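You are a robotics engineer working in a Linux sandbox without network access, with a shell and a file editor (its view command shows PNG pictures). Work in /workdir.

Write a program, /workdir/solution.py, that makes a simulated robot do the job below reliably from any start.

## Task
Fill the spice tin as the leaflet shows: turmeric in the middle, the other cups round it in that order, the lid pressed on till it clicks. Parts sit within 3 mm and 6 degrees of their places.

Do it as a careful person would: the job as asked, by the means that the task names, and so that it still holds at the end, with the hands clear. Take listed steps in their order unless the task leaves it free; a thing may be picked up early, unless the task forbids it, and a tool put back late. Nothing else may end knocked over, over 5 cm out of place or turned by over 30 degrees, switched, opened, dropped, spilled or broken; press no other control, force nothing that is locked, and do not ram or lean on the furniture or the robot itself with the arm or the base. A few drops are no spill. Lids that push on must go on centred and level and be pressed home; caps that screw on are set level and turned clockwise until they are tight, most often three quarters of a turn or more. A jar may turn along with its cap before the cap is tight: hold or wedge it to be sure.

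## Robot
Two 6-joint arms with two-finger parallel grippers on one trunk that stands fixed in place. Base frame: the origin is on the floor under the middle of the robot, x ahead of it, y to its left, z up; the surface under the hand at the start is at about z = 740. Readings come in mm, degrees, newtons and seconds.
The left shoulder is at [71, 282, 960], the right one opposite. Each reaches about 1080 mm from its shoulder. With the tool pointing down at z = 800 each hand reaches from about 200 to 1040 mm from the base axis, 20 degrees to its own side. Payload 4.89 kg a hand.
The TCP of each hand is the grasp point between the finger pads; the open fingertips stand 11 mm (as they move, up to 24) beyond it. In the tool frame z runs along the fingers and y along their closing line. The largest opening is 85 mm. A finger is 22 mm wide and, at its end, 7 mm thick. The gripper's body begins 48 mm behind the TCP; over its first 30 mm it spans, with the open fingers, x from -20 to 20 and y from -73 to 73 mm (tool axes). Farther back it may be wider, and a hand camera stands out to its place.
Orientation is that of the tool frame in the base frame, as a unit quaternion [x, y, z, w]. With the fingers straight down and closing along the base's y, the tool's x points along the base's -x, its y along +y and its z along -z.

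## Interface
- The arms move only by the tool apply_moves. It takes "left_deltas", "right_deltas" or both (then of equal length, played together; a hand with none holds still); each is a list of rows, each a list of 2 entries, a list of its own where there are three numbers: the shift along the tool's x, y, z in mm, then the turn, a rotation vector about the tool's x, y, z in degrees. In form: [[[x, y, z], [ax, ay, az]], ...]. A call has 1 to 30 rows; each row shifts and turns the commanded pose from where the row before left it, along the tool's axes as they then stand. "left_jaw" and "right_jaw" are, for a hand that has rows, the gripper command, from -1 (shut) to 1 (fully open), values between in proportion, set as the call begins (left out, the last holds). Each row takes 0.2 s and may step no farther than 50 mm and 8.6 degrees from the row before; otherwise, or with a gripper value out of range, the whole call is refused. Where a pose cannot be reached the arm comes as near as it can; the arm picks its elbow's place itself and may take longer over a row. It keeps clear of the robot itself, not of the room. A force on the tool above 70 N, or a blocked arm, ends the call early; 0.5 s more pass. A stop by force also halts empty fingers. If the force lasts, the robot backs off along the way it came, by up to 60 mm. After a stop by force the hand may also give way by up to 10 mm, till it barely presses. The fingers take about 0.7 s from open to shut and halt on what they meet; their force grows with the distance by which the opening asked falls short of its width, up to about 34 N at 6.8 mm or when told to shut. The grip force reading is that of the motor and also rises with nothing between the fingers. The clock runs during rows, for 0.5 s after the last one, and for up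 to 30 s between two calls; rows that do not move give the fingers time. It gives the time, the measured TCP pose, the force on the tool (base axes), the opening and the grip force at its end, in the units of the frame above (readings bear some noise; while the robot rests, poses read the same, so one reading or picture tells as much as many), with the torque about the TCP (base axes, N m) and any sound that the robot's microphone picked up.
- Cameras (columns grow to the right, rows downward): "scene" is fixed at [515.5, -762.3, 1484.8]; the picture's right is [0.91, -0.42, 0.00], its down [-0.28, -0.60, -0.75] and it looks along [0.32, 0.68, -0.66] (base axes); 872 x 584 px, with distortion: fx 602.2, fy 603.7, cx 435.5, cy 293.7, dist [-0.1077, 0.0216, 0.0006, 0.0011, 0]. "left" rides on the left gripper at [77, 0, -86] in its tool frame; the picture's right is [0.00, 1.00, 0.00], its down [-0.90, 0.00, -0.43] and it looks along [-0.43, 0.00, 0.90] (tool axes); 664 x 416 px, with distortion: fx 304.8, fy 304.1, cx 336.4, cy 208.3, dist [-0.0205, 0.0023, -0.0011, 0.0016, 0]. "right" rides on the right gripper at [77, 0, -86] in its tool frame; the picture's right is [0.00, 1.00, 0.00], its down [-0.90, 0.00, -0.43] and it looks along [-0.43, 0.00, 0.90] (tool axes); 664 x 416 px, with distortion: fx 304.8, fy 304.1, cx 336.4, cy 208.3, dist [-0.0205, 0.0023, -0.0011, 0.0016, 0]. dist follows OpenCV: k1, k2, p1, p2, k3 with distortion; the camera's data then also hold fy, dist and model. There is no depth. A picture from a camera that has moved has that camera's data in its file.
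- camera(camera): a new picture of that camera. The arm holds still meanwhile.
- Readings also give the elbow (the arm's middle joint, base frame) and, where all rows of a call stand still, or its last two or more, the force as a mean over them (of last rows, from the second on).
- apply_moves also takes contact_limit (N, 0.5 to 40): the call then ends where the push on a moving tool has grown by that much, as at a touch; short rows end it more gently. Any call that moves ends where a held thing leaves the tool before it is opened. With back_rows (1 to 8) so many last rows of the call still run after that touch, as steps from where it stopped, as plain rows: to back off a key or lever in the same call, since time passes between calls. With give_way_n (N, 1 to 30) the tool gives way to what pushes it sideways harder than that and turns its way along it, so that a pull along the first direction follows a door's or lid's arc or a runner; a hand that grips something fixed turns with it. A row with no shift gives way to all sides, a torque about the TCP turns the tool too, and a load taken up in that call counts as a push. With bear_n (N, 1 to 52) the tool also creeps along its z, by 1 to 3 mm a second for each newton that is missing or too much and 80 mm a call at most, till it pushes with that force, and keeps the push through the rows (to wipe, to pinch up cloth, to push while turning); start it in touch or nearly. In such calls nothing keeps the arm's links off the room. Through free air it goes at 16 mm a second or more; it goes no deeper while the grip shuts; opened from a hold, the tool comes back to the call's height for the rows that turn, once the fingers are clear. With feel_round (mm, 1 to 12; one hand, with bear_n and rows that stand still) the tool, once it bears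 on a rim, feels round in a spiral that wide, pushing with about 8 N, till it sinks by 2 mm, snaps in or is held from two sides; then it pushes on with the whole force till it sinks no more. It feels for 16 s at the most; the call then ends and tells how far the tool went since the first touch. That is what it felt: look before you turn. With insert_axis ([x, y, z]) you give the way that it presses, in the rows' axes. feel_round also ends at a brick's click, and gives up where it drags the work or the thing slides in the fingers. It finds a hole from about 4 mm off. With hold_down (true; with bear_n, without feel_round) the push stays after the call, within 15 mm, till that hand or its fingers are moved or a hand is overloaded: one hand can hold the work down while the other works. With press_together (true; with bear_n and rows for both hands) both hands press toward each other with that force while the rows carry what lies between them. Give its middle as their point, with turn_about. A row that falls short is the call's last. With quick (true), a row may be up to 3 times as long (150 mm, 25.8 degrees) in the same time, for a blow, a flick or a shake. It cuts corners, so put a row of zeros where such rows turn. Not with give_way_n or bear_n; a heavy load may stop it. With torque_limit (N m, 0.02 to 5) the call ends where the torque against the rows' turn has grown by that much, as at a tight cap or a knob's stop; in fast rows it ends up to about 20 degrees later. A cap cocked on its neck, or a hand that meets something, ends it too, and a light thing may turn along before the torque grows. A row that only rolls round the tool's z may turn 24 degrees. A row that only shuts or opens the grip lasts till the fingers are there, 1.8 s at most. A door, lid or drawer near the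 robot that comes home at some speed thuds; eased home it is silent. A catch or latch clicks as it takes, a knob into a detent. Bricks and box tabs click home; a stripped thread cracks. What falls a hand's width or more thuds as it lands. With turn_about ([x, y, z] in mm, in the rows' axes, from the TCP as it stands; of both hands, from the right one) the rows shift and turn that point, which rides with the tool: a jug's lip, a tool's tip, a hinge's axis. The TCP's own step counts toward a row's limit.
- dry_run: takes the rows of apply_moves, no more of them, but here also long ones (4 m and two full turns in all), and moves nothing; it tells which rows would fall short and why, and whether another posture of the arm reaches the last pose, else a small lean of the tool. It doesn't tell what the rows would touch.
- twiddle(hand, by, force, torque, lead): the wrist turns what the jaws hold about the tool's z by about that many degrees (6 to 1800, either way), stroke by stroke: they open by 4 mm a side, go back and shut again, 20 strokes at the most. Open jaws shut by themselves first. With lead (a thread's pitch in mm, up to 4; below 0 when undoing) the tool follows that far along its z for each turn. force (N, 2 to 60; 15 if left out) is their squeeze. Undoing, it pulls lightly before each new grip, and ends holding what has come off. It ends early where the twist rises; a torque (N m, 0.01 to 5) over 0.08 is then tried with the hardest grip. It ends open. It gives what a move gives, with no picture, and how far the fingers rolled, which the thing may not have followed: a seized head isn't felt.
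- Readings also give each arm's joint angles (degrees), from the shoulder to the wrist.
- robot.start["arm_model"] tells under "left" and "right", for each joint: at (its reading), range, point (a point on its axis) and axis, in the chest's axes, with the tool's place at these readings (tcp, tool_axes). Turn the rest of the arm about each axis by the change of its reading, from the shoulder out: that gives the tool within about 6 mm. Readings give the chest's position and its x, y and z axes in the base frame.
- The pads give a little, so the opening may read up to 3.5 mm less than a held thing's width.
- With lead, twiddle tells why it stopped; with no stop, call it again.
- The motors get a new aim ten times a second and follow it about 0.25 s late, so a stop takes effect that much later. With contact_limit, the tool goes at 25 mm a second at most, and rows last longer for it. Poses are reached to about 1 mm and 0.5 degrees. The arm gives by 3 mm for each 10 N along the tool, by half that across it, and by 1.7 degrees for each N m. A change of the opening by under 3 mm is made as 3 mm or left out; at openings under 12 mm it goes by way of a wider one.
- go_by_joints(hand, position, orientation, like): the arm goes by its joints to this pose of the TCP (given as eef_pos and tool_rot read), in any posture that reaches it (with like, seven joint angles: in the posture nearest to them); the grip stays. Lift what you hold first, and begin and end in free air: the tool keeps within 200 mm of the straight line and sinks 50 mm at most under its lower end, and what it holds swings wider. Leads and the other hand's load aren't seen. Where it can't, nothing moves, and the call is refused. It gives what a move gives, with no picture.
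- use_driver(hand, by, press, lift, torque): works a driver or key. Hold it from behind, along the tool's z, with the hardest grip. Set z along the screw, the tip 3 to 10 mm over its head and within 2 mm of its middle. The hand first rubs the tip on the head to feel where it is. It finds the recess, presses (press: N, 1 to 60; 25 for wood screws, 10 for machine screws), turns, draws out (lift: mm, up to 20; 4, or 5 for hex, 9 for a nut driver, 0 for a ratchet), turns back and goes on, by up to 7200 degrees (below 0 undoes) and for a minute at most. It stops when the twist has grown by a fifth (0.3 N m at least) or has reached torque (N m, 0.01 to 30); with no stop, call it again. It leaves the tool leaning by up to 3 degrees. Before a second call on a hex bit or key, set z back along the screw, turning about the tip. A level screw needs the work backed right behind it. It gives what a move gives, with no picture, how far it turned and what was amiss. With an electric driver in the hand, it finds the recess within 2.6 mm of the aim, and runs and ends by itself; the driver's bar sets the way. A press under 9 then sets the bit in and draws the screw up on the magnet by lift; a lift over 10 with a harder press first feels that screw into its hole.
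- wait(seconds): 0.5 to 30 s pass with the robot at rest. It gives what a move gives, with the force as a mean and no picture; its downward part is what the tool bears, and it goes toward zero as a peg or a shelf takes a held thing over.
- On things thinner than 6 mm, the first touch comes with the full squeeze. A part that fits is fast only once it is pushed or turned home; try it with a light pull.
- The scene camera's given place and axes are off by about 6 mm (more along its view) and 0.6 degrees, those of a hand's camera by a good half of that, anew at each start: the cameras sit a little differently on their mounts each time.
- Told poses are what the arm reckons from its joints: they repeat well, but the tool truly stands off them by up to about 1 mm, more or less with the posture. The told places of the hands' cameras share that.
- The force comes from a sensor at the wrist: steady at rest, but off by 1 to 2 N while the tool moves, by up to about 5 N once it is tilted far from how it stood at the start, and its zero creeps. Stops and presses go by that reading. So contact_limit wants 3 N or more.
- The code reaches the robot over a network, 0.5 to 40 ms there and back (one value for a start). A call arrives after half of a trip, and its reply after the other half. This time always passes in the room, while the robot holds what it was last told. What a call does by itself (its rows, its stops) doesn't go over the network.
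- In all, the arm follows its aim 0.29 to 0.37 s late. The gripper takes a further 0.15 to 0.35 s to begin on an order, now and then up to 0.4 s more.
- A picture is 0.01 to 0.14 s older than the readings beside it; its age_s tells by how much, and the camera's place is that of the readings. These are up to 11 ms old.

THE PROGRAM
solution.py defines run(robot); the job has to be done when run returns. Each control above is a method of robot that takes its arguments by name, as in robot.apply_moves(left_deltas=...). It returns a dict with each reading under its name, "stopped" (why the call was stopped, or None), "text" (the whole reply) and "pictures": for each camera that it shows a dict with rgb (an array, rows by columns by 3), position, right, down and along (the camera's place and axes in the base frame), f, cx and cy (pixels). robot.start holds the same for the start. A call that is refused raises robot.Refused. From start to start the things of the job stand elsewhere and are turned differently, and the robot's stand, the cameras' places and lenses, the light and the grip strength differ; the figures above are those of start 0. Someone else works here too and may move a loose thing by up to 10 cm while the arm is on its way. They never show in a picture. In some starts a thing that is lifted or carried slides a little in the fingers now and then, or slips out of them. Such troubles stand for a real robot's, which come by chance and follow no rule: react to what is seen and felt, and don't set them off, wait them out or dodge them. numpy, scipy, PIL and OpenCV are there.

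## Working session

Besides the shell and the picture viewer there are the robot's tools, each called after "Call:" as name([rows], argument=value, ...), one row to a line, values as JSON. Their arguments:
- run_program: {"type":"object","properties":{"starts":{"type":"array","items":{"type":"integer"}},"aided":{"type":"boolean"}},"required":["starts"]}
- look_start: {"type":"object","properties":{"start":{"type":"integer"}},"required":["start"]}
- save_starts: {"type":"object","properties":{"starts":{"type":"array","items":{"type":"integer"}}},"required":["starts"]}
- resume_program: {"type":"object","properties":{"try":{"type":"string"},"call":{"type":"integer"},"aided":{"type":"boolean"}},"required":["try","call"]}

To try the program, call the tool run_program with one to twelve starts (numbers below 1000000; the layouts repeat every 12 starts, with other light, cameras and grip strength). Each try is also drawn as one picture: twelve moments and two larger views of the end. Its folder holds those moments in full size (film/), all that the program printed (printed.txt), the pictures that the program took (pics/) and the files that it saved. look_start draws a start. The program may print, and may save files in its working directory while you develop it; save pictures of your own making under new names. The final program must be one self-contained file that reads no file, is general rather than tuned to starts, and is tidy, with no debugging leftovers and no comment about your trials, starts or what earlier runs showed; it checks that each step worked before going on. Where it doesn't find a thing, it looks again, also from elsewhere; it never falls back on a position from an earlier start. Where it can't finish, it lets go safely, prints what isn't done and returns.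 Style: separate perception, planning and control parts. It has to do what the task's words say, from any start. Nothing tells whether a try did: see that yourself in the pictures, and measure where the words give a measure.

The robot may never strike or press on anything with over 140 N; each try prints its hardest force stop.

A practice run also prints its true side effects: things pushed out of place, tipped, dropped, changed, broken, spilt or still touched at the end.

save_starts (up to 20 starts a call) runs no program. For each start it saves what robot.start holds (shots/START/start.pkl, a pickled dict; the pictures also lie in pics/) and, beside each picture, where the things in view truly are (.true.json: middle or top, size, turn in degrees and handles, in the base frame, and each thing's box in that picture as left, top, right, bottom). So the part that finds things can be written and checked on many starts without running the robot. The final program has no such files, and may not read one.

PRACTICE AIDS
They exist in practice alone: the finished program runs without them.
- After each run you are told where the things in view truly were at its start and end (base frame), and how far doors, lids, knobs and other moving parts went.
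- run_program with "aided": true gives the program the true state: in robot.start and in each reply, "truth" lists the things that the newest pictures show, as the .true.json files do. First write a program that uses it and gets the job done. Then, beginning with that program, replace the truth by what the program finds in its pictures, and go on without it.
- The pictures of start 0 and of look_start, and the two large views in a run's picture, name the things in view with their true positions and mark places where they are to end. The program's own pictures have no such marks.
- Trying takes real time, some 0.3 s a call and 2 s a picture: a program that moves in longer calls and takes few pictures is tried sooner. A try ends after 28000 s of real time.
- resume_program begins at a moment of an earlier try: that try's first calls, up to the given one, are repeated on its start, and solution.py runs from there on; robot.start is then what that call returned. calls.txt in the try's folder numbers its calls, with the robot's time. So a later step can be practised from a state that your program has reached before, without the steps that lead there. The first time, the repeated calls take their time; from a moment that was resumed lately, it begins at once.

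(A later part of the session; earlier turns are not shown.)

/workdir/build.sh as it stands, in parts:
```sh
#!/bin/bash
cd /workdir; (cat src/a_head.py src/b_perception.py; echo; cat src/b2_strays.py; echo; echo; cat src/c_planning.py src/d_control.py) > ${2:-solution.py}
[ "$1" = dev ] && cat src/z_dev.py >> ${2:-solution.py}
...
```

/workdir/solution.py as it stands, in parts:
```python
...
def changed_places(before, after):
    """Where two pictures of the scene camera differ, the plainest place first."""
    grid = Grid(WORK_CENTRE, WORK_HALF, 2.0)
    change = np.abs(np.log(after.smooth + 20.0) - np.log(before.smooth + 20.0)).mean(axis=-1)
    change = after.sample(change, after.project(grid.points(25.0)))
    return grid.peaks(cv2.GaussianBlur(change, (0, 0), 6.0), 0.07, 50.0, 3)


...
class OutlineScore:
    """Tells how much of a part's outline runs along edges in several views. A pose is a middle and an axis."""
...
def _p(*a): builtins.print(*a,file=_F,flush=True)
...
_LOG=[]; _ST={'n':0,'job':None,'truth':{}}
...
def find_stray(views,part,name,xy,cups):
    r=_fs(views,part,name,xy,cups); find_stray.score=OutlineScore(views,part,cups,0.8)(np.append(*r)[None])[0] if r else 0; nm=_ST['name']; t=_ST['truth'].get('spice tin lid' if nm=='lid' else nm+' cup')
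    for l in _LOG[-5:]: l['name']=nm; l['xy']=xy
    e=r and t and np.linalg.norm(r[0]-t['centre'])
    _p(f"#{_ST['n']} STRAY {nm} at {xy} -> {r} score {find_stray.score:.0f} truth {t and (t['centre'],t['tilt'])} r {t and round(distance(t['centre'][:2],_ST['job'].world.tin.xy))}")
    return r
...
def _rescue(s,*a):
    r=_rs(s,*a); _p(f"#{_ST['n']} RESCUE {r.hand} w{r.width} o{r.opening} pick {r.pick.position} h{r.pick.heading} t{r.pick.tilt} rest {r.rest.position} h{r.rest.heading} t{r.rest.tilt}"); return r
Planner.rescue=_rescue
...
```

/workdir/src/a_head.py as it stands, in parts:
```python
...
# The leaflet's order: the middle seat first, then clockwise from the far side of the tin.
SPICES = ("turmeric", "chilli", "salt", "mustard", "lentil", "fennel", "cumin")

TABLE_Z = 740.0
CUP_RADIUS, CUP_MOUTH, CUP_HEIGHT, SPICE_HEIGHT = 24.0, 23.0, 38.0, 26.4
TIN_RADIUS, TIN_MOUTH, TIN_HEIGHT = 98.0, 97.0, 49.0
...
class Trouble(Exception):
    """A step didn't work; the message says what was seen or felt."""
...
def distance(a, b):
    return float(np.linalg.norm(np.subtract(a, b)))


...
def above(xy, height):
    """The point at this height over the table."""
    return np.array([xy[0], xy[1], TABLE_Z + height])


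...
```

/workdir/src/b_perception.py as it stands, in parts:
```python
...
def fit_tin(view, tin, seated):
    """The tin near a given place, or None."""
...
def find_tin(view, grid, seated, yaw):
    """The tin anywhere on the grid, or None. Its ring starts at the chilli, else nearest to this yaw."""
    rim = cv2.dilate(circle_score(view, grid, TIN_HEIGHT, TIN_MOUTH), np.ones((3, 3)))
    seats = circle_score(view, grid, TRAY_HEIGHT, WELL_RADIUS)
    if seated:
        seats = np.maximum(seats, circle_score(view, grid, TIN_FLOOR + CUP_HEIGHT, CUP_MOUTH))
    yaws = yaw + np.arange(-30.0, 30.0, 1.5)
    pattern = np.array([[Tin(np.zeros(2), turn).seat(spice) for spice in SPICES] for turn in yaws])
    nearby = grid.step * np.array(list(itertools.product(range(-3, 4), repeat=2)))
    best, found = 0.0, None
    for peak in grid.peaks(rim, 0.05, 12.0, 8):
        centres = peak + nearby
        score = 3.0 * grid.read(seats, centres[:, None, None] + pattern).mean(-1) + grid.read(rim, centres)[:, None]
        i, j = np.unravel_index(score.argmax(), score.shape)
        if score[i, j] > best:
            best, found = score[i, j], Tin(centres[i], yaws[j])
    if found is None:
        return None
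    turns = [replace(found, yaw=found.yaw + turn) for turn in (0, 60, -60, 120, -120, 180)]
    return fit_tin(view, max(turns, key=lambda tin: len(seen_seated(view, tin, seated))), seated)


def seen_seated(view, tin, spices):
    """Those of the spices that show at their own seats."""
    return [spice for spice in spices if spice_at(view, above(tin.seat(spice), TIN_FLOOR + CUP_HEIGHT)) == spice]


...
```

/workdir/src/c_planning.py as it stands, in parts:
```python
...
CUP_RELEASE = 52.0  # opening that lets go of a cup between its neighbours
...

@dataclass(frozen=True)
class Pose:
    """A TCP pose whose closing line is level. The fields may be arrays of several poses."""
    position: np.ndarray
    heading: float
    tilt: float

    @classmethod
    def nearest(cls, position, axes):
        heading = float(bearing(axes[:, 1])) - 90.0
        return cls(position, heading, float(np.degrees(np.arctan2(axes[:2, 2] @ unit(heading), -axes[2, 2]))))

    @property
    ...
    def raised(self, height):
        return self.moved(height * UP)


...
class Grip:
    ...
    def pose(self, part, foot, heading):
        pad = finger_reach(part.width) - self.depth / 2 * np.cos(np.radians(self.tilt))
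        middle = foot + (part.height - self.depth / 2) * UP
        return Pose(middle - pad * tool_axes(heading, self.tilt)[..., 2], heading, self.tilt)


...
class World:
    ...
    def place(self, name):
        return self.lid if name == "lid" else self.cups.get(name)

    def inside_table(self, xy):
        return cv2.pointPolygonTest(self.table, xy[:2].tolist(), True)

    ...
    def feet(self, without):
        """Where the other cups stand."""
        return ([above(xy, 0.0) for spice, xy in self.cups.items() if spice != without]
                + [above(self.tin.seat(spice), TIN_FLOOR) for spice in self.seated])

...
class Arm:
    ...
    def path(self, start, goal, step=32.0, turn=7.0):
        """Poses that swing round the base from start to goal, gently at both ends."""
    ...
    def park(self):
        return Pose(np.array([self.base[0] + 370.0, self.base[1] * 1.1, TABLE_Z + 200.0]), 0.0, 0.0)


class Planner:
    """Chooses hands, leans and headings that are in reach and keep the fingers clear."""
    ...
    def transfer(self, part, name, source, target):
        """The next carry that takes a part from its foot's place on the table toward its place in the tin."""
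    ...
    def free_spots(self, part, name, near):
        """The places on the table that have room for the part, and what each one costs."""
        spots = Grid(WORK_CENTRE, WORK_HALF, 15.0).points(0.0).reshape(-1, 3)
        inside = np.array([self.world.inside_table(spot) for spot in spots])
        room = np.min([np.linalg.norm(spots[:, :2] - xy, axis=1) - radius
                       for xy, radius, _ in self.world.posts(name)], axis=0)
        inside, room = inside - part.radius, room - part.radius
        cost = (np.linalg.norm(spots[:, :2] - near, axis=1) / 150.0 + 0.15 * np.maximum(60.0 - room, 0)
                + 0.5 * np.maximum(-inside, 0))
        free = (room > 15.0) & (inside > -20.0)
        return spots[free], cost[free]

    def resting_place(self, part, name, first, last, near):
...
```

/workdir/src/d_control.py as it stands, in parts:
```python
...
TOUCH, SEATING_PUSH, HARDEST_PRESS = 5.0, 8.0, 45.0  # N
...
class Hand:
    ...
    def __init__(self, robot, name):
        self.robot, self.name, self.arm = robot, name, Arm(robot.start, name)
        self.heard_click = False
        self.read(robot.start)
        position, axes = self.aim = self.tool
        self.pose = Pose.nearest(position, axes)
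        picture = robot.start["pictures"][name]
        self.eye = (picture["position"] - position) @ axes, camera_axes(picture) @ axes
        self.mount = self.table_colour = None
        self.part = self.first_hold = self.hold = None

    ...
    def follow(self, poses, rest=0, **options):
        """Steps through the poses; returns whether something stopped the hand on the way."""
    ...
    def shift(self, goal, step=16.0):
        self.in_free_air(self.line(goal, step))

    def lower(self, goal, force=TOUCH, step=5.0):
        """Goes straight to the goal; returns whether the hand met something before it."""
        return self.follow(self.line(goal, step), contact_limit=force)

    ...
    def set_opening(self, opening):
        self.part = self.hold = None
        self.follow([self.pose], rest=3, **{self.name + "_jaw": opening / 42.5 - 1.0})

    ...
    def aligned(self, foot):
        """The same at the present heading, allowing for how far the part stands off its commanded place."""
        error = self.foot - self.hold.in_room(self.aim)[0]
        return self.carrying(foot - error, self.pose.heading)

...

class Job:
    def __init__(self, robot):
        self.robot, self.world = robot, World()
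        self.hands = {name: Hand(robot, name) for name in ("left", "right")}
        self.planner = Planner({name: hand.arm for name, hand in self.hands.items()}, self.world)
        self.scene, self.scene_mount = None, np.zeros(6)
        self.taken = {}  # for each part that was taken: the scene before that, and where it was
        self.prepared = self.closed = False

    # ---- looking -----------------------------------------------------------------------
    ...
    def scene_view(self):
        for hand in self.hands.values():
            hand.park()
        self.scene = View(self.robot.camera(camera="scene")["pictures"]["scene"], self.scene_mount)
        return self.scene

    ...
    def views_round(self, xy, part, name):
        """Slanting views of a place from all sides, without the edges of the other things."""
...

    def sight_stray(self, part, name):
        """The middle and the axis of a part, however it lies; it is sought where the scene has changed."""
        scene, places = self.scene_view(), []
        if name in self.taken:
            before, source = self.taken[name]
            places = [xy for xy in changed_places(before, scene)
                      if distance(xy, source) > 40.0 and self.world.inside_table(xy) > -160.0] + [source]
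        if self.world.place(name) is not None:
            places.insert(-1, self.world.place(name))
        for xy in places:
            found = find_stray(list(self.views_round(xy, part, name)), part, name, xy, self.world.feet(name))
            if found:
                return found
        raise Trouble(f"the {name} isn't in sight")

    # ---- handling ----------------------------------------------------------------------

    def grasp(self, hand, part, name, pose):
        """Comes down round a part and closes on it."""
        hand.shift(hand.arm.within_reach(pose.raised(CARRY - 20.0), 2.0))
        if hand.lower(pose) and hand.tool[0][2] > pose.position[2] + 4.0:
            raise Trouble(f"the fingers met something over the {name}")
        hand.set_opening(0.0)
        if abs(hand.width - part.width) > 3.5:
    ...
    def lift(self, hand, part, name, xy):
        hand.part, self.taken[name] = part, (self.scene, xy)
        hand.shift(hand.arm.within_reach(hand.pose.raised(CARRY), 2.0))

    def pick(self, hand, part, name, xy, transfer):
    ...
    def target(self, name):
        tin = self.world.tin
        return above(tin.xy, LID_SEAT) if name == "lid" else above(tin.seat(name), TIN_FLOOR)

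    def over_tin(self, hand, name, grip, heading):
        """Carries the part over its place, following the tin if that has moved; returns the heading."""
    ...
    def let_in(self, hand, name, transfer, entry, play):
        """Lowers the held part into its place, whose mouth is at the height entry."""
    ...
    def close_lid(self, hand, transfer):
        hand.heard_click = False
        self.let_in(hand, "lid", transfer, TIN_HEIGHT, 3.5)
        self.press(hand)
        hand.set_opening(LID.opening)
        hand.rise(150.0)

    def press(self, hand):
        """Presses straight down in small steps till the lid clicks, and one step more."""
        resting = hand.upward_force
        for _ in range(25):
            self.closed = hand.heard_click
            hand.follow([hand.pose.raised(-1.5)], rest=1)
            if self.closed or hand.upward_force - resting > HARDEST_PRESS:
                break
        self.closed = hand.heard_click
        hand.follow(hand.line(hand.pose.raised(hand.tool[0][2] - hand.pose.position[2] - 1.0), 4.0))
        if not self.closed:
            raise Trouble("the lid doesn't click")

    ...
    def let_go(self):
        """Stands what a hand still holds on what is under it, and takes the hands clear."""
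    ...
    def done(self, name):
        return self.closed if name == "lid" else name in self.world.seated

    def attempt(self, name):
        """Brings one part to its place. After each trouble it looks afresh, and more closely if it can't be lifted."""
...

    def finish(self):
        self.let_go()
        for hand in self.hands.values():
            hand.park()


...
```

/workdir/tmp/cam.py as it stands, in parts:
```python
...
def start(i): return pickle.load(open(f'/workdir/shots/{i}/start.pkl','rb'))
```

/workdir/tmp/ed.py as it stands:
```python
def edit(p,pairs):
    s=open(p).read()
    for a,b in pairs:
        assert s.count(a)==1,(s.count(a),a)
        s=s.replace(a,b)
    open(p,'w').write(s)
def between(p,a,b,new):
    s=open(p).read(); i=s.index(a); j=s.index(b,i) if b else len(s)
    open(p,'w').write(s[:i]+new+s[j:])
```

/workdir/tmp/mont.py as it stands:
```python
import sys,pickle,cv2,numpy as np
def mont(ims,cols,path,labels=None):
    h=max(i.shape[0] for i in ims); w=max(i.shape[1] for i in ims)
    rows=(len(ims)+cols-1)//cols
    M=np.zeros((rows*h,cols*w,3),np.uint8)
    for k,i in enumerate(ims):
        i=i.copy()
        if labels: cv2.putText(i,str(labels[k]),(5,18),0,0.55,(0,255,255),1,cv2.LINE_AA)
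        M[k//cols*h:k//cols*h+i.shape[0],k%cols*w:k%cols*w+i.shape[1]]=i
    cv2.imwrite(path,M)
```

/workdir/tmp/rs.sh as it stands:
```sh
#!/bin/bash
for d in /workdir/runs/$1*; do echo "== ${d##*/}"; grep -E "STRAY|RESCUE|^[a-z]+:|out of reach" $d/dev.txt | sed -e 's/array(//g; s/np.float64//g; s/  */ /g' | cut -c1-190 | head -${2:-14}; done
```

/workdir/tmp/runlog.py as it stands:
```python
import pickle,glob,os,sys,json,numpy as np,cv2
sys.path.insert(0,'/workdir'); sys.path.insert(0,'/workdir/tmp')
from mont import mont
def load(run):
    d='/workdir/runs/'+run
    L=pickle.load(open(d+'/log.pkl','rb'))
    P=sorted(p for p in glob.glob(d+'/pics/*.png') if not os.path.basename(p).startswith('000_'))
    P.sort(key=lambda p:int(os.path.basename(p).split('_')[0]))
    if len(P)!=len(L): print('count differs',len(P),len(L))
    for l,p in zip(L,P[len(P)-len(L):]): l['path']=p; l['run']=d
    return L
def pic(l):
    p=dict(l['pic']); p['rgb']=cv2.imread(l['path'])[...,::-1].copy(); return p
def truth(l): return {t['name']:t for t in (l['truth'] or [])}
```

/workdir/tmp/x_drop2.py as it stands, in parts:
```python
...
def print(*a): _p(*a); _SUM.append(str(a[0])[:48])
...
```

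```bash
cd /workdir/tmp && python3 - <<'EOF'
from runlog import *
np.set_printoptions(precision=1,suppress=True,linewidth=200)
L=load('015_start154')
for l in L:
    if 100<l['n']<175:
        w=l['world']; T=truth(l); t=T.get('spice tin'); c=T.get('chilli cup')
        print(l['n'],l['cam'],l['who'][-3:],w['tin'],len(w['seated']),t and (t['centre'],t['yaw']),c and c['centre'],os.path.basename(l['path']))
EOF
cd ..; tmp/rs.sh 017_start170 60; tmp/rs.sh 017_start169 60
```

```text
102 left ['pick', 'sight_hold', 'look'] (array([801.2,  65.1]), np.float64(0.6654986044420441)) 2 ([802.0, 66.0, 764.0], -90.0) [862.0, 66.0, 764.0] 127_left.png
105 left ['over_tin', 'look_past', 'look'] (array([801.2,  65.1]), np.float64(0.6654986044420441)) 2 ([802.0, 66.0, 764.0], -90.0) [862.0, 66.0, 764.0] 130_left.png
108 left ['let_in', 'look_past', 'look'] (array([801. ,  65.4]), np.float64(0.6697288004503448)) 2 ([802.0, 66.0, 764.0], -90.0) [862.0, 66.0, 764.0] 133_left.png
114 left ['_seat2', 'seat_cup', 'look'] (array([801.6,  65.5]), np.float64(0.6499815017054991)) 2 ([802.0, 66.0, 764.0], -90.0) [862.0, 66.0, 764.0] 140_left.png
117 scene ['survey', 'views_of_table', 'scene_view'] (array([801.3,  65.3]), np.float64(0.5916088867323905)) 3 ([802.0, 66.0, 764.0], -90.0) [862.0, 66.0, 764.0] 144_scene.png
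119 left ['bring', 'pick', 'look'] (array([801.3,  65.3]), np.float64(0.5916088867323905)) 3 ([802.0, 66.0, 764.0], -90.0) [862.0, 66.0, 764.0] 146_left.png
123 left ['pick', 'sight_hold', 'look'] (array([801.3,  65.3]), np.float64(0.5916088867323905)) 3 ([802.0, 66.0, 764.0], -90.0) [862.0, 66.0, 764.0] 151_left.png
130 left ['survey', 'views_of_table', 'look'] (array([801.3,  65.3]), np.float64(0.5916088867323905)) 3 ([802.0, 66.0, 764.0], -90.0) [862.0, 66.0, 764.0] 159_left.png
132 left ['survey', 'views_of_table', 'look'] (array([801.3,  65.3]), np.float64(0.5916088867323905)) 3 ([802.0, 66.0, 764.0], -90.0) [862.0, 66.0, 764.0] 161_left.png
134 left ['survey', 'views_of_table', 'look'] (array([801.3,  65.3]), np.float64(0.5916088867323905)) 3 ([802.0, 66.0, 764.0], -90.0) [862.0, 66.0, 764.0] 163_left.png
136 left ['survey', 'views_of_table', 'look'] (array([801.3,  65.3]), np.float64(0.5916088867323905)) 3 ([802.0, 66.0, 764.0], -90.0) [862.0, 66.0, 764.0] 166_left.png
139 right ['survey', 'views_of_table', 'look'] (array([801.3,  65.3]), np.float64(0.5916088867323905)) 3 ([802.0, 66.0, 764.0], -90.0) [862.0, 66.0, 764.0] 169_right.png
141 right ['survey', 'views_of_table', 'look'] (array([801.3,  65.3]), np.float64(0.5916088867323905)) 3 ([802.0, 66.0, 764.0], -90.0) [862.0, 66.0, 764.0] 171_right.png
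143 right ['survey', 'views_of_table', 'look'] (array([801.3,  65.3]), np.float64(0.5916088867323905)) 3 ([802.0, 66.0, 764.0], -90.0) [862.0, 66.0, 764.0] 174_right.png
145 right ['survey', 'views_of_table', 'look'] (array([801.3,  65.3]), np.float64(0.5916088867323905)) 3 ([802.0, 66.0, 764.0], -90.0) [862.0, 66.0, 764.0] 176_right.png
147 scene ['recover', 'sight_stray', 'scene_view'] (array([803.5,  63.9]), np.float64(-58.79331392815549)) 3 ([802.0, 66.0, 764.0], -90.0) [862.0, 66.0, 764.0] 178_scene.png
149 left ['sight_stray', 'views_round', 'look'] (array([803.5,  63.9]), np.float64(-58.79331392815549)) 3 ([802.0, 66.0, 764.0], -90.0) [862.0, 66.0, 764.0] 180_left.png
151 left ['sight_stray', 'views_round', 'look'] (array([803.5,  63.9]), np.float64(-58.79331392815549)) 3 ([802.0, 66.0, 764.0], -90.0) [862.0, 66.0, 764.0] 182_left.png
153 left ['sight_stray', 'views_round', 'look'] (array([803.5,  63.9]), np.float64(-58.79331392815549)) 3 ([802.0, 66.0, 764.0], -90.0) [862.0, 66.0, 764.0] 184_left.png
155 left ['sight_stray', 'views_round', 'look'] (array([803.5,  63.9]), np.float64(-58.79331392815549)) 3 ([802.0, 66.0, 764.0], -90.0) [862.0, 66.0, 764.0] 187_left.png
157 left ['sight_stray', 'views_round', 'look'] (array([803.5,  63.9]), np.float64(-58.79331392815549)) 3 ([802.0, 66.0, 764.0], -90.0) [862.0, 66.0, 764.0] 189_left.png
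163 scene ['survey', 'views_of_table', 'scene_view'] (array([803.5,  63.9]), np.float64(-58.79331392815549)) 3 ([802.0, 66.0, 764.0], -90.0) [863.0, 66.0, 764.0] 196_scene.png
164 scene ['recover', 'sight_stray', 'scene_view'] (array([801.8,  65.4]), np.float64(-0.028624713485332964)) 3 ([802.0, 66.0, 764.0], -90.0) [863.0, 66.0, 764.0] 197_scene.png
166 left ['sight_stray', 'views_round', 'look'] (array([801.8,  65.4]), np.float64(-0.028624713485332964)) 3 ([802.0, 66.0, 764.0], -90.0) [863.0, 66.0, 764.0] 199_left.png
168 left ['sight_stray', 'views_round', 'look'] (array([801.8,  65.4]), np.float64(-0.028624713485332964)) 3 ([802.0, 66.0, 764.0], -90.0) [863.0, 66.0, 764.0] 201_left.png
170 left ['sight_stray', 'views_round', 'look'] (array([801.8,  65.4]), np.float64(-0.028624713485332964)) 3 ([802.0, 66.0, 764.0], -90.0) [863.0, 66.0, 764.0] 203_left.png
172 left ['sight_stray', 'views_round', 'look'] (array([801.8,  65.4]), np.float64(-0.028624713485332964)) 3 ([802.0, 66.0, 764.0], -90.0) [863.0, 66.0, 764.0] 205_left.png
174 left ['sight_stray', 'views_round', 'look'] (array([801.8,  65.4]), np.float64(-0.028624713485332964)) 3 ([802.0, 66.0, 764.0], -90.0) [863.0, 66.0, 764.0] 208_left.png
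== 017_start170
turmeric: DROPPED
#61 STRAY turmeric at [752. 200.] -> None score 0 truth ([736.0, 186.0, 759.0], 180) r 237
#72 STRAY turmeric at [700. 194.] -> None score 0 truth ([736.0, 186.0, 759.0], 180) r 237
#83 STRAY turmeric at [722.68 122.5 ] -> None score 0 truth ([736.0, 186.0, 759.0], 180) r 237
turmeric: the turmeric isn't in sight
#114 STRAY turmeric at [752. 200.] -> None score 0 truth ([736.0, 186.0, 759.0], 180) r 237
#125 STRAY turmeric at [700. 194.] -> None score 0 truth ([736.0, 186.0, 759.0], 180) r 237
#136 STRAY turmeric at [722.68 122.5 ] -> None score 0 truth ([736.0, 186.0, 759.0], 180) r 237
turmeric: the turmeric isn't in sight
#165 STRAY turmeric at [752. 200.] -> None score 0 truth ([736.0, 186.0, 759.0], 180) r 237
#176 STRAY turmeric at [700. 194.] -> None score 0 truth ([736.0, 186.0, 759.0], 180) r 237
#187 STRAY turmeric at [722.68 122.5 ] -> None score 0 truth ([736.0, 186.0, 759.0], 180) r 237
turmeric: the turmeric isn't in sight
#218 STRAY turmeric at [752. 200.] -> None score 0 truth ([736.0, 186.0, 759.0], 180) r 237
#229 STRAY turmeric at [700. 194.] -> None score 0 truth ([736.0, 186.0, 759.0], 180) r 237
#240 STRAY turmeric at [722.68 122.5 ] -> None score 0 truth ([736.0, 186.0, 759.0], 180) r 237
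turmeric: the turmeric isn't in sight
#271 STRAY turmeric at [752. 200.] -> None score 0 truth ([736.0, 186.0, 759.0], 180) r 237
#282 STRAY turmeric at [700. 194.] -> None score 0 truth ([736.0, 186.0, 759.0], 180) r 237
#293 STRAY turmeric at [722.68 122.5 ] -> None score 0 truth ([736.0, 186.0, 759.0], 180) r 237
turmeric: the turmeric isn't in sight
#324 STRAY turmeric at [752. 200.] -> None score 0 truth ([736.0, 186.0, 759.0], 180) r 237
#335 STRAY turmeric at [700. 194.] -> None score 0 truth ([736.0, 186.0, 759.0], 180) r 237
#346 STRAY turmeric at [722.68 122.5 ] -> None score 0 truth ([736.0, 186.0, 759.0], 180) r 237
turmeric: the turmeric isn't in sight
#375 STRAY turmeric at [752. 200.] -> ([735.95, 186.5 , 758.07]), [ 0.03, -0.04, -1. ])) score 150 truth ([736.0, 186.0, 759.0], 180) r 237
#375 RESCUE left w48.0 o60.0 pick [741.24 177.34 766.94] h-60.0 t-50.0 rest [746.2 131.12 777.29] h148.0 t32.0
#418 STRAY turmeric at [752. 116.] -> ([742.18, 133.61, 764.36]), [-0.84, 0.54, -0. ])) score 180 truth ([743.0, 133.0, 764.0], 90) r 184
#418 RESCUE left w48.0 o60.0 pick [735.98 137.48 776.07] h-32.0 t32.0 rest [748.1 141.8 771.12] h40.0 t-50.0
salt: DROPPED
mustard: DROPPED
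 #574 left [826.8, -9.1, 851.5] F[0.6, -0.2, -3.2] w75.6 ['left hand out of reach, approached as far as the arm can: row 4 (row 4: joint 6 at its end (1 is at the shoulder); short by 27.0 mm
fennel: DROPPED
fennel: the left hand fell short of its goal
#589 STRAY fennel at [904. 26.] -> ([898.45, 27.03, 759.94]), [0.01, 0.03, 1. ])) score 204 truth ([899.0, 27.0, 759.0], 0) r 130
#589 RESCUE right w48.0 o60.0 pick [896.43 25.34 773.48] h40.0 t11.0 rest [827.47 133.65 772.91] h28.0 t12.0
cumin: DROPPED
#666 STRAY cumin at [792. 8.] -> ([792. , 16.04, 775.35]), [-0.19, -0.97, 0.13])) score 126 truth ([792.0, 16.0, 775.0], 85) r 61
#666 RESCUE left w48.0 o60.0 pick [792.33 25.47 790.45] h-92.0 t32.0 rest [761.39 131.6 780.42] h152.0 t24.0
#708 STRAY cumin at [756. 116.] -> ([749.63, 129.94, 764.21]), [-0.85, 0.53, 0.01])) score 189 truth ([750.0, 129.0, 764.0], 90) r 179
#708 RESCUE left w48.0 o60.0 pick [743.43 133.82 775.91] h-32.0 t32.0 rest [749.33 139.96 770.83] h28.0 t-50.0
lid: DROPPED
lid: the lid isn't where it was
#782 STRAY lid at [ 788. -112.] -> None score 0 truth ([781.0, -187.0, 785.0], 16) r 142
#793 STRAY lid at [ 786. -198.] -> ([ 780.91, -186.9 , 784.82]), [-0. , -0.29, 0.96])) score 795 truth ([781.0, -187.0, 785.0], 16) r 142
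#793 RESCUE right w28.0 o40.0 pick [ 780.76 -192.7 809.78] h88.0 t11.0 rest [ 771.75 -300.05 783.46] h0.0 t-6.0
== 017_start169
turmeric: the left camera's views of the tin don't agree
turmeric: DROPPED
#69 STRAY turmeric at [704. -2.] -> ([692.9 , 6.29, 773.63]), [ 0.41, -0.73, 0.55])) score 153 truth ([693.0, 8.0, 773.0], 57) r 60
#69 RESCUE left w48.0 o60.0 pick [700.56 -7.1 792.47] h-60.0 t-25.0 rest [898.21 17.95 782.44] h-24.0 t32.0
turmeric: the cup has left the fingers
salt: DROPPED
#179 STRAY salt at [766. 68.] -> ([750.13, 78.78, 767.98]), [0.06, 0.78, 0.62])) score 183 truth ([749.0, 78.0, 768.0], 53) r 125
#179 RESCUE left w48.0 o60.0 pick [750.74 84.58 780.49] h84.0 t-25.0 rest [884.18 31.67 771.97] h-16.0 t26.0
salt: the cup has left the fingers
salt: the cup has left the fingers
mustard: the cup has left the fingers
lentil: the cup has left the fingers
fennel: the cup has left the fingers
cumin: DROPPED
#372 STRAY cumin at [828. 136.] -> ([814.28, 157.7 , 757.3 ]), [-0.03, -0.03, -1. ])) score 197 truth ([814.0, 158.0, 759.0], 180) r 222
#372 RESCUE right w48.0 o60.0 pick [809.37 152.97 780.49] h44.0 t32.0 rest [ 772.82 -237.94 775.69] h-36.0 t-50.0
#414 STRAY cumin at [ 774. -248.] -> ([ 761.36, -228.6 , 764.33]), [-0.81, 0.59, -0. ])) score 192 truth ([762.0, -228.0, 764.0], 90) r 188
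#414 RESCUE left w48.0 o60.0 pick [ 755.45 -224.3 776.03] h-36.0 t32.0 rest [ 745.67 -229.96 771.04] h-152.0 t-50.0
lid: DROPPED
```

```bash
cd /workdir/tmp && python3 - <<'EOF'
from runlog import *
np.set_printoptions(precision=0,suppress=True,linewidth=200)
L=load('017_start170'); last=None
for l in L:
    if l['n']<420 and l['cam']=='scene':
        w=l['world']; print(l['n'],w['cups'].get('salt'),w['cups'].get('turmeric'),len(w['cups']))
EOF
cd ..; for s in 165 166 167 168; do tmp/rs.sh 017_start$s 30; done; grep -n -B6 -A2 "didn't close" runs/017_start167/dev.txt | cut -c1-200
```

```text
3 None None 0
19 [934. 293.] [723. 124.] 7
20 [934. 293.] [723. 124.] 7
32 [932. 291.] [723. 122.] 7
51 [736. 188.] None 6
85 [736. 188.] None 6
104 [736. 188.] None 6
155 [734. 187.] None 6
189 [734. 187.] None 6
208 [736. 188.] None 6
242 [736. 188.] None 6
261 [736. 188.] None 6
295 [736. 188.] None 6
314 [736. 188.] None 6
365 [924. 293.] None 6
389 [924. 293.] None 6
408 [932. 290.] None 6
== 017_start165
turmeric: DROPPED
#62 STRAY turmeric at [712. 144.] -> ([700.88, 153.28, 775.74]), [-0.79, -0.56, -0.23])) score 122 truth ([701.0, 152.0, 776.0], 104) r 60
#62 RESCUE right w48.0 o60.0 pick [696.7 150.25 788.54] h36.0 t22.0 rest [843.3 59.1 777.81] h28.0 t8.0
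#105 STRAY turmeric at [860. 58.] -> ([845.45, 58.85, 764.59]), [-0.88, -0.48, -0. ])) score 166 truth ([845.0, 58.0, 764.0], 90) r 190
#105 RESCUE right w48.0 o60.0 pick [838.99 55.42 776.29] h28.0 t32.0 rest [848.96 35.2 771.09] h-68.0 t-50.0
chilli: DROPPED
salt: DROPPED
fennel: DROPPED
#292 STRAY fennel at [744. 108.] -> ([729.05, 110.38, 802.11]), [-0.01, 0. , 1. ])) score 162 truth ([728.0, 110.0, 802.0], 0) r 67
#292 RESCUE left w48.0 o60.0 pick [729.05 110.38 815.91] h-16.0 t0.0 rest [845. 120. 772.98] h-12.0 t0.0
lid: DROPPED
lid: the lid isn't where it was
#431 STRAY lid at [776. -60.] -> ([770.18, -51.43, 781.22]), [ 0.15, -0.21, 0.97])) score 922 truth ([770.0, -51.0, 782.0], 14) r 192
#431 RESCUE left w28.0 o40.0 pick [771.62 -53.38 806.56] h-52.0 t0.0 rest [ 811.63 -103.28 783.7 ] h-28.0 t14.0
== 017_start166
turmeric: DROPPED
turmeric: the turmeric isn't where it was
#73 STRAY turmeric at [828. 218.] -> ([806.55, 200.64, 808.24]), [0.02, 0.01, 1. ])) score 177 truth ([805.0, 201.0, 808.0], 0) r 96
#73 RESCUE left w48.0 o60.0 pick [806.74 200.77 833.54] h32.0 t0.0 rest [769.34 285. 784.65] h0.0 t2.0
mustard: the mustard isn't where it was
fennel: DROPPED
fennel: what the fingers hold doesn't look like the fennel
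#233 STRAY fennel at [908. 234.] -> ([901.29, 241.34, 760.4 ]), [-0.01, 0.02, 1. ])) score 183 truth ([900.0, 242.0, 759.0], 0) r 143
#233 RESCUE left w48.0 o60.0 pick [900.38 244.02 785.45] h-72.0 t11.0 rest [797.6 299.96 784.16] h0.0 t10.0
lid: DROPPED
lid: no grip takes the lid to its place
#312 STRAY lid at [846. 8.] -> ([833.85, 11.89, 794.26]), [-0.03, -0.39, 0.92])) score 725 truth ([832.0, 12.0, 795.0], 23) r 100
#312 RESCUE right w28.0 o40.0 pick [833.2 5.11 818.86] h84.0 t11.0 rest [ 848.32 -149.59 782.97] h8.0 t-12.0
== 017_start167
turmeric: the fingers didn't close on the turmeric
turmeric: DROPPED
#71 STRAY turmeric at [788. 2.] -> ([782.78, 3. , 764.35]), [-0.09, -0.03, 1. ])) score 171 truth ([780.0, 3.0, 764.0], 0) r 59
#71 RESCUE right w48.0 o60.0 pick [779.97 0.74 789.35] h48.0 t11.0 rest [813.56 119.66 785.39] h36.0 t6.0
mustard: DROPPED
#191 STRAY mustard at [752. 14.] -> ([744.91, 12. , 779.19]), [0.02, 0.03, 1. ])) score 145 truth ([746.0, 12.0, 779.0], 0) r 64
#191 RESCUE right w48.0 o60.0 pick [745.12 12.36 804.48] h84.0 t0.0 rest [634.72 239.54 784.65] h40.0 t2.0
lentil: DROPPED
== 017_start168
turmeric: DROPPED
#61 STRAY turmeric at [856. -72.] -> ([837.54, -78.27, 773.95]), [ 0.74, -0.36, 0.57])) score 122 truth ([837.0, -79.0, 774.0], 54) r 60
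#61 RESCUE right w48.0 o60.0 pick [848.35 -83.69 794.04] h152.0 t11.0 rest [703.59 10.87 781.02] h-24.0 t-44.0
chilli: DROPPED
salt: DROPPED
#172 STRAY salt at [872. -18.] -> ([867.53, -25.28, 775.02]), [ 0.43, -0.9 , 0.01])) score 138 truth ([868.0, -26.0, 775.0], 90) r 60
#172 RESCUE right w48.0 o60.0 pick [870.27 -32.06 786.73] h112.0 t32.0 rest [660.55 -30.74 771.15] h-4.0 t-50.0
mustard: DROPPED
#246 STRAY mustard at [872. -16.] -> ([867.7 , -26.34, 774.72]), [ 0.36, -0.93, 0.09])) score 112 truth ([867.0, -26.0, 775.0], 87) r 61
#246 RESCUE right w48.0 o60.0 pick [870.43 -33.12 786.42] h112.0 t32.0 rest [736.73 40.05 769. ] h108.0 t-50.0
lentil: DROPPED
#319 STRAY lentil at [834. -64.] -> ([836.64, -78.27, 775.22]), [ 0.99, -0.09, -0.13])) score 115 truth ([836.0, -80.0, 776.0], 99) r 62
#319 RESCUE right w48.0 o60.0 pick [836.64 -78.27 789.02] h-8.0 t0.0 rest [711.7 -89.1 777.77] h-152.0 t8.0
#359 STRAY lentil at [ 714. -112.] -> ([709.78, -87.54, 764.13]), [-0.87, -0.49, 0.01])) score 194 truth ([710.0, -88.0, 764.0], 90) r 188
#359 RESCUE right w48.0 o60.0 pick [703.32 -90.97 775.83] h28.0 t32.0 rest [660.16 -87.09 770.94] h16.0 t-50.0
4-   #9 fit_mount [753.45 -50.99   3.6    0.11   4.49  -2.42   0.01  -0.04  -0.01] d[-0.73  0.22 -0.04] sup 0.96/1613 ([754.0, -51.0, 764.0], 0, -86.0)
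5-   #13 fit_tin [755.19 -51.03   3.67  -5.56] d[ 0.09 -0.07  0.07] sup 0.99/571 ([754.0, -51.0, 764.0], 0, -86.0)
6-   #15 fit_tin [755.31 -50.41   3.59  -5.23] d[-0.47 -0.33 -0.08] sup 0.93/517 ([754.0, -51.0, 764.0], 0, -86.0)
7-   #17 fit_tin [754.77 -50.6    3.64  -5.44] d[-0.19  0.21  0.05] sup 0.98/537 ([754.0, -51.0, 764.0], 0, -86.0)
8-   #17 fit_mount [755.02 -50.43   3.64   0.3    2.28  -4.86  -0.03   0.03   0.  ] d[0.01 0.04 0.  ] sup 0.98/1642 ([754.0, -51.0, 764.0], 0, -86.0)
9-#20 PLAN turmeric [806.5  187.86] Transfer(grip=Grip(hand='left', tilt=0.0, depth=15.0), pick_heading=np.float64(-8.0), place_heading=np.float64(-24.0), rest=None)
10:turmeric: the fingers didn't close on the turmeric
11-#29 PLAN turmeric [859.49 170.27] Transfer(grip=Grip(hand='left', tilt=0.0, depth=15.0), pick_heading=np.float64(-8.0), place_heading=np.float64(-24.0), rest=None)
12-   #35 fit_cup [859.6  169.34  23.39] d[-0.04 -0.34  0.19] sup 0.90/114 
```

```bash
cd /workdir && python3 - <<'EOF'
import sys; sys.path.insert(0,'/workdir/tmp')
from ed import *
edit('src/b_perception.py',[('''    return fit_tin(view, max(turns, key=lambda tin: len(seen_seated(view, tin, seated))), seated)
''','''    return fit_tin(view, next((tin for tin in turns if seen_seated(view, tin, seated) == seated), found), seated)
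''')])
edit('src/c_planning.py',[('''        return spots[free], cost[free]
''','''        if not free.any():
            raise Trouble(f"the table has no free place for the {name}")
        return spots[free], cost[free]
''')])
between('src/d_control.py','    def sight_stray(','    # ---- handling','''    def sight_stray(self, part, name):
        """The middle and the axis of a part, however it lies; it is sought where the scene has changed."""
        world, scene = self.world, self.scene_view()
        places = [] if world.place(name) is None else [world.place(name)]
        if name in self.taken:
            before = self.taken[name]
            changes = [xy for xy in changed_places(before.scene, scene)
                       if distance(xy, before.place) > 40.0 and world.inside_table(xy) > -160.0]
            places = changes + places + [before.place]
            salt = before.cups.get("salt")
            if name != "salt" and salt is not None and all(distance(xy, salt) > 40.0 for xy in changes):
                world.cups["salt"] = salt  # the foot of an overturned cup can pass for it
        for xy in places:
            found = find_stray(list(self.views_round(xy, part, name)), part, name, xy, world.feet(name))
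            if found:
                return found
        raise Trouble(f"the {name} isn't in sight")

''')
edit('src/d_control.py',[
('''class Job:
    def __init__''','''@dataclass(frozen=True)
class Before:
    """How things stood before a part was lifted."""
    scene: View
    place: np.ndarray
    cups: dict


class Job:
    """Looks, plans and moves, part by part."""

    def __init__'''),
('''        self.taken = {}  # for each part that was taken: the scene before that, and where it was
''','''        self.taken = {}  # a Before for each part that has been lifted
'''),
('part, (self.scene, xy)','part, Before(self.scene, xy, dict(self.world.cups))'),
('''        self.let_in(hand, "lid", transfer, TIN_HEIGHT, 3.5)
        self.press(hand)
''','''        try:
            self.let_in(hand, "lid", transfer, TIN_HEIGHT, 3.5)
            self.press(hand)
        finally:
            self.closed = hand.heard_click
'''),
('''            self.closed = hand.heard_click
            hand.follow([hand.pose.raised(-1.5)], rest=1)
            if self.closed or hand.upward_force - resting > HARDEST_PRESS:
                break
        self.closed = hand.heard_click
''','''            clicked = hand.heard_click
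            hand.follow([hand.pose.raised(-1.5)], rest=1)
            if clicked or hand.upward_force - resting > HARDEST_PRESS:
                break
'''),
('''        if not self.closed:
            raise Trouble("the lid doesn't click")''','''        if not hand.heard_click:
            raise Trouble("the lid doesn't click")'''),
])
between('src/d_control.py','    def finish(self):',None,'''    def fill_and_close(self):
        for name in STEPS:
            self.attempt(name)

    def withdraw(self):
        self.let_go()
        for hand in self.hands.values():
            hand.park()


def run(robot):
    job = Job(robot)
    for phase in (job.fill_and_close, job.withdraw):
        try:
            phase()
        except Exception as error:  # whatever ends the work, the hands let go and the rest is told
            print(f"Stopped: {error}")
    missing = [name for name in STEPS if not job.done(name)]
    print("Not done: " + ", ".join(missing) if missing else "The tin is filled and its lid has clicked.")
''')
edit('src/a_head.py',[('''"fennel", "cumin")
''','''"fennel", "cumin")
STEPS = SPICES + ("lid",)
''')])
EOF
cat > tmp/x_own.py <<'EOF'

# ---- experiment: let parts go right over their own places ----
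_SUM=[]
def print(*a): _p(*a); _SUM.append(str(a[0])[:48])
_fs=find_stray
def find_stray(views,part,name,xy,cups):
    r=_fs(views,part,name,xy,cups); sc=OutlineScore(views,part,cups,0.8)(np.append(*r)[None])[0] if r else 0; nm=name; t=_ST['truth'].get('spice tin lid' if nm=='lid' else nm+' cup')
    for l in _LOG[-5:]: l['name']=nm; l['xy']=xy
    _p(f"#{_ST['n']} STRAY {nm} at {xy} -> {r} score {sc:.0f} truth {t and (t['centre'],t['tilt'])} r {t and round(distance(t['centre'][:2],_ST['job'].world.tin.xy))}")
    return r
_rs=Planner.rescue
def _rescue(s,*a):
    r=_rs(s,*a); _p(f"#{_ST['n']} RESCUE {r.hand} w{r.width} o{r.opening} pick {r.pick.position} h{r.pick.heading} t{r.pick.tilt} rest {r.rest.position} h{r.rest.heading} t{r.rest.tilt}"); return r
Planner.rescue=_rescue
_li=Job.let_in
_DONE=set(); _rng=None
def _let_in(job,hand,name,transfer,entry,play):
    global _rng
    _rng=_rng or np.random.default_rng(int(job.robot.start['pictures']['scene']['rgb'].sum())); rng=_rng
    if name in _DONE or (name!='lid' and rng.random()>0.6):
        _DONE.add(name); return _li(job,hand,name,transfer,entry,play)
    _DONE.add(name)
    job.over_tin(hand,name,transfer.grip,transfer.place_heading)
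    h=rng.uniform(entry+4,60); off=rng.normal(size=2)*1.0
    hand.shift(hand.aligned(above(job.target(name)[:2]+off,60.)))
    hand.lower(hand.pose.raised(h-60))
    hand.set_opening(CUP_RELEASE if name!='lid' else 48.)
    raise Trouble(f'DROPPED')
Job.let_in=_let_in
_run2=run
def run(robot):
    try: _run2(robot)
    finally: builtins.print(' | '.join(x.replace(': DROPPED','!') for x in _SUM)[:700])
EOF
./build.sh dev; cat tmp/x_own.py >> solution.py; grep -B3 "doesn't look like" runs/017_start166/dev.txt | cut -c1-200
```

```text
fennel: DROPPED
#212 PLAN fennel [890.78 226.69] Transfer(grip=Grip(hand='left', tilt=0.0, depth=15.0), pick_heading=np.float64(52.0), place_heading=np.float64(104.0), rest=None)
   #218 fit_cup [890.36 229.48  23.07] d[-0.06 -0.21 -0.13] sup 0.47/59 
fennel: what the fingers hold doesn't look like the fennel
```

Call:
run_program(starts=[171,172,173,174], aided=true)

```text
start 171: the program ran to its end; ended at 794 s after 382 calls; force stops 0; side effects: none; picture: runs/018_start171/film.png
truly, at the start (base frame, mm): spice tin middle [855.0, -62.0, 764.0], turned -88.0 degrees; turmeric cup middle [708.0, 219.0, 759.0], turned 180.0 degrees; chilli cup middle [997.0, 83.0, 759.0], turned -4.0 degrees; salt cup middle [807.0, 375.0, 759.0], turned -40.0 degrees; mustard cup middle [950.0, 316.0, 759.0], turned 54.0 degrees; lentil cup middle [803.0, 85.0, 759.0], turned 71.0 degrees; fennel cup middle [807.0, 172.0, 759.0], turned -62.0 degrees; cumin cup middle [888.0, 123.0, 759.0], turned -120.0 degrees; spice tin lid middle [794.0, -371.0, 757.0], turned -30.0 degrees
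truly, at the end (base frame, mm): spice tin middle [855.0, -62.0, 764.0], turned -88.0 degrees; turmeric cup middle [855.0, -62.0, 764.0], turned 162.0 degrees; chilli cup middle [916.0, -60.0, 764.0], turned 0.0 degrees; salt cup middle [887.0, -114.0, 764.0], turned -33.0 degrees; mustard cup middle [827.0, -115.0, 764.0], turned -118.0 degrees; lentil cup middle [796.0, -65.0, 764.0], turned -101.0 degrees; fennel cup middle [824.0, -10.0, 764.0], turned 50.0 degrees; cumin cup middle [883.0, -10.0, 764.0], turned -126.0 degrees; spice tin lid middle [855.0, -62.0, 796.0], turned 9.0 degrees
turmeric! | mustard! | lentil! | cumin! | lid! | The tin is filled and its lid has clicked.

start 172: the program ran to its end; ended at 586 s after 303 calls; force stops 0; side effects: none; picture: runs/018_start172/film.png
truly, at the start (base frame, mm): spice tin middle [858.0, 84.0, 764.0], turned -98.0 degrees; turmeric cup middle [656.0, 93.0, 759.0], turned -173.0 degrees; chilli cup middle [655.0, 304.0, 759.0], turned 60.0 degrees; salt cup middle [909.0, 276.0, 759.0], turned -31.0 degrees; mustard cup middle [801.0, 318.0, 759.0], turned 88.0 degrees; lentil cup middle [1020.0, 324.0, 759.0], turned -20.0 degrees; fennel cup middle [880.0, 417.0, 759.0], turned -122.0 degrees; cumin cup middle [628.0, 199.0, 759.0], turned 107.0 degrees; spice tin lid middle [886.0, -224.0, 757.0], turned -117.0 degrees
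truly, at the end (base frame, mm): spice tin middle [858.0, 84.0, 764.0], turned -98.0 degrees; turmeric cup middle [858.0, 84.0, 764.0], turned -174.0 degrees; chilli cup middle [918.0, 76.0, 764.0], turned 44.0 degrees; salt cup middle [882.0, 28.0, 764.0], turned -111.0 degrees; mustard cup middle [821.0, 35.0, 764.0], turned -61.0 degrees; lentil cup middle [798.0, 93.0, 764.0], turned -34.0 degrees; fennel cup middle [836.0, 140.0, 764.0], turned 1.0 degrees; cumin cup middle [895.0, 132.0, 764.0], turned 167.0 degrees; spice tin lid middle [858.0, 84.0, 796.0], turned -111.0 degrees
chilli: the cup has left the fingers | mustard! | fennel: the cup has left the fingers | lid! | The tin is filled and its lid has clicked.

start 173: the program ran to its end; ended at 675 s after 334 calls; force stops 0; side effects: none; picture: runs/018_start173/film.png
truly, at the start (base frame, mm): spice tin middle [774.0, 4.0, 764.0], turned -89.0 degrees; turmeric cup middle [661.0, 231.0, 759.0], turned 142.0 degrees; chilli cup middle [925.0, -88.0, 759.0], turned -101.0 degrees; salt cup middle [965.0, 149.0, 759.0], turned 55.0 degrees; mustard cup middle [771.0, 166.0, 759.0], turned -109.0 degrees; lentil cup middle [644.0, 341.0, 759.0], turned 76.0 degrees; fennel cup middle [863.0, 264.0, 759.0], turned -59.0 degrees; cumin cup middle [873.0, 449.0, 759.0], turned -167.0 degrees; spice tin lid middle [710.0, -308.0, 757.0], turned 178.0 degrees
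truly, at the end (base frame, mm): spice tin middle [774.0, 4.0, 764.0], turned -89.0 degrees; turmeric cup middle [774.0, 4.0, 764.0], turned 126.0 degrees; chilli cup middle [834.0, 5.0, 764.0], turned -93.0 degrees; salt cup middle [805.0, -48.0, 764.0], turned -8.0 degrees; mustard cup middle [744.0, -48.0, 764.0], turned 144.0 degrees; lentil cup middle [713.0, 3.0, 764.0], turned -116.0 degrees; fennel cup middle [743.0, 55.0, 764.0], turned 45.0 degrees; cumin cup middle [803.0, 56.0, 764.0], turned -119.0 degrees; spice tin lid middle [774.0, 4.0, 796.0], turned -157.0 degrees
chilli! | mustard! | fennel! | lid! | The tin is filled and its lid has clicked.

start 174: the program ran to its end; ended at 989 s after 455 calls; force stops 0; side effects: none; picture: runs/018_start174/film.png
truly, at the start (base frame, mm): spice tin middle [835.0, 0.0, 764.0], turned -90.0 degrees; turmeric cup middle [812.0, 220.0, 759.0], turned -53.0 degrees; chilli cup middle [982.0, 23.0, 759.0], turned -14.0 degrees; salt cup middle [980.0, 187.0, 759.0], turned 53.0 degrees; mustard cup middle [673.0, -25.0, 759.0], turned 121.0 degrees; lentil cup middle [655.0, 79.0, 759.0], turned -128.0 degrees; fennel cup middle [927.0, 339.0, 759.0], turned -67.0 degrees; cumin cup middle [686.0, 225.0, 759.0], turned -85.0 degrees; spice tin lid middle [754.0, -251.0, 757.0], turned 11.0 degrees
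truly, at the end (base frame, mm): spice tin middle [835.0, 0.0, 764.0], turned -90.0 degrees; turmeric cup middle [834.0, 0.0, 764.0], turned -71.0 degrees; chilli cup middle [896.0, 1.0, 764.0], turned -4.0 degrees; salt cup middle [865.0, -52.0, 764.0], turned -11.0 degrees; mustard cup middle [806.0, -52.0, 764.0], turned 14.0 degrees; lentil cup middle [775.0, 0.0, 764.0], turned 3.0 degrees; fennel cup middle [805.0, 52.0, 764.0], turned 31.0 degrees; cumin cup middle [866.0, 53.0, 764.0], turned -8.0 degrees; spice tin lid middle [835.0, 0.0, 796.0], turned 60.0 degrees
turmeric! | chilli! | salt! | mustard! | lentil! | fennel! | cumin: the cup has left the fingers | cumin! | lid! | The tin is filled and its lid has clicked.
```

```bash
cd /workdir && tmp/rs.sh 018 40 | cut -c1-170; grep -h -i "heard" runs/018*/dev.txt | sed 's/.*heard/heard/' | cut -c1-60 | sort | uniq -c
python3 - <<'EOF'
import sys; sys.path.insert(0,'/workdir/tmp')
from runlog import *
L=load('017_start166'); ims=[];lab=[]
for l in L:
    if 208<l['n']<222: ims.append(cv2.resize(cv2.imread(l['path']),(664,416))); lab.append(str(l['n'])+str(truth(l).get('fennel cup',{}).get('centre'))+str(truth(l).get('fennel cup',{}).get('tilt')))
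mont(ims,2,'/workdir/tmp/m.png',lab)
EOF
```

```text
== 018_start171
turmeric: DROPPED
#65 STRAY turmeric at [862. -60.] -> ([857.01, -63.05, 763.77]), [-0.08, 0.03, 1. ])) score 165 truth ([855.0, -62.0, 764.0], 0) r 1
mustard: DROPPED
#174 STRAY mustard at [ 832. -116.] -> ([ 826.39, -116.2 , 764.76]), [-0.01, 0.05, 1. ])) score 150 truth ([827.0, -115.0, 764.0], 0) r 60
lentil: DROPPED
#224 STRAY lentil at [802. -64.] -> ([794.74, -64.97, 764.26]), [ 0.02, -0.04, 1. ])) score 167 truth ([795.0, -65.0, 764.0], 0) r 60
cumin: DROPPED
#294 STRAY cumin at [894. -6.] -> ([882.09, -8.94, 764.06]), [ 0.06, -0.06, 1. ])) score 168 truth ([883.0, -10.0, 764.0], 0) r 59
lid: DROPPED
#343 STRAY lid at [864. -60.] -> ([855.53, -62.77, 799.44]), [0.01, 0. , 1. ])) score 549 truth ([855.0, -62.0, 797.0], 0) r 0
#343 RESCUE right w28.0 o40.0 pick [855.65 -62.77 825.1 ] h0.0 t0.0 rest [ 800.12 -330.01 783.97] h-4.0 t0.0
== 018_start172
chilli: the cup has left the fingers
mustard: DROPPED
#139 STRAY mustard at [826. 36.] -> ([820.94, 34.22, 763.5 ]), [0.03, 0.06, 1. ])) score 148 truth ([821.0, 35.0, 764.0], 0) r 62
fennel: the cup has left the fingers
lid: DROPPED
#264 STRAY lid at [866. 86.] -> ([858.01, 84.54, 798.87]), [-0.01, -0. , 1. ])) score 492 truth ([858.0, 84.0, 797.0], 0) r 1
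#264 RESCUE left w28.0 o40.0 pick [857.93 84.54 824.53] h4.0 t0.0 rest [874.92 329.99 783.52] h4.0 t0.0
== 018_start173
chilli: DROPPED
#84 STRAY chilli at [840. 8.] -> ([832.65, 5.43, 765.53]), [-0.03, -0.01, 1. ])) score 173 truth ([833.0, 5.0, 764.0], 0) r 60
mustard: DROPPED
#154 STRAY mustard at [748. -48.] -> ([742.53, -48.97, 763.95]), [0.01, 0.04, 1. ])) score 152 truth ([744.0, -48.0, 764.0], 0) r 60
fennel: DROPPED
#225 STRAY fennel at [752. 68.] -> ([741.49, 57.85, 764.33]), [-0.01, -0.06, 1. ])) score 163 truth ([743.0, 55.0, 764.0], 0) r 58
lid: DROPPED
#295 STRAY lid at [780. 10.] -> ([772.46, 4.37, 799.03]), [ 0.01, -0. , 1. ])) score 437 truth ([774.0, 4.0, 797.0], 0) r 2
#295 RESCUE left w28.0 o40.0 pick [772.52 4.36 824.69] h-20.0 t0.0 rest [845.06 255.01 783.27] h-4.0 t0.0
== 018_start174
turmeric: DROPPED
#64 STRAY turmeric at [840. 0.] -> ([833.92, -0.34, 765.45]), [0. , 0.01, 1. ])) score 155 truth ([834.0, 0.0, 764.0], 0) r 0
chilli: DROPPED
#114 STRAY chilli at [908. 0.] -> ([895.04, -0.05, 765.01]), [ 0.02, -0. , 1. ])) score 185 truth ([896.0, 1.0, 764.0], 0) r 61
salt: DROPPED
#163 STRAY salt at [856. -52.] -> ([865.84, -53.94, 763.05]), [-0.02, 0.05, 1. ])) score 152 truth ([865.0, -52.0, 764.0], 0) r 60
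mustard: DROPPED
#212 STRAY mustard at [812. -54.] -> ([804.41, -52.92, 764.6 ]), [0.01, 0.06, 1. ])) score 145 truth ([805.0, -51.0, 764.0], 0) r 59
lentil: DROPPED
#260 STRAY lentil at [782. -2.] -> ([774.37, -1.22, 765.63]), [-0.02, -0.01, 1. ])) score 170 truth ([775.0, 0.0, 764.0], 0) r 60
fennel: DROPPED
#308 STRAY fennel at [822. 54.] -> ([804.65, 53.84, 763.53]), [ 0.03, -0.06, 1. ])) score 165 truth ([805.0, 52.0, 764.0], 0) r 60
cumin: the cup has left the fingers
cumin: DROPPED
#367 STRAY cumin at [878. 52.] -> ([863.95, 54.51, 763.5 ]), [ 0.05, -0.07, 1. ])) score 162 truth ([865.0, 53.0, 764.0], 0) r 61
lid: DROPPED
#416 STRAY lid at [846. 0.] -> ([834.67, -0.96, 799.95]), [ 0.01, -0.01, 1. ])) score 526 truth ([835.0, 0.0, 797.0], 0) r 0
#416 RESCUE left w28.0 o40.0 pick [834.75 -1.06 825.61] h-48.0 t0.0 rest [875.13 224.98 784.01] h-4.0 t0.0
      4 heard: snap']
```

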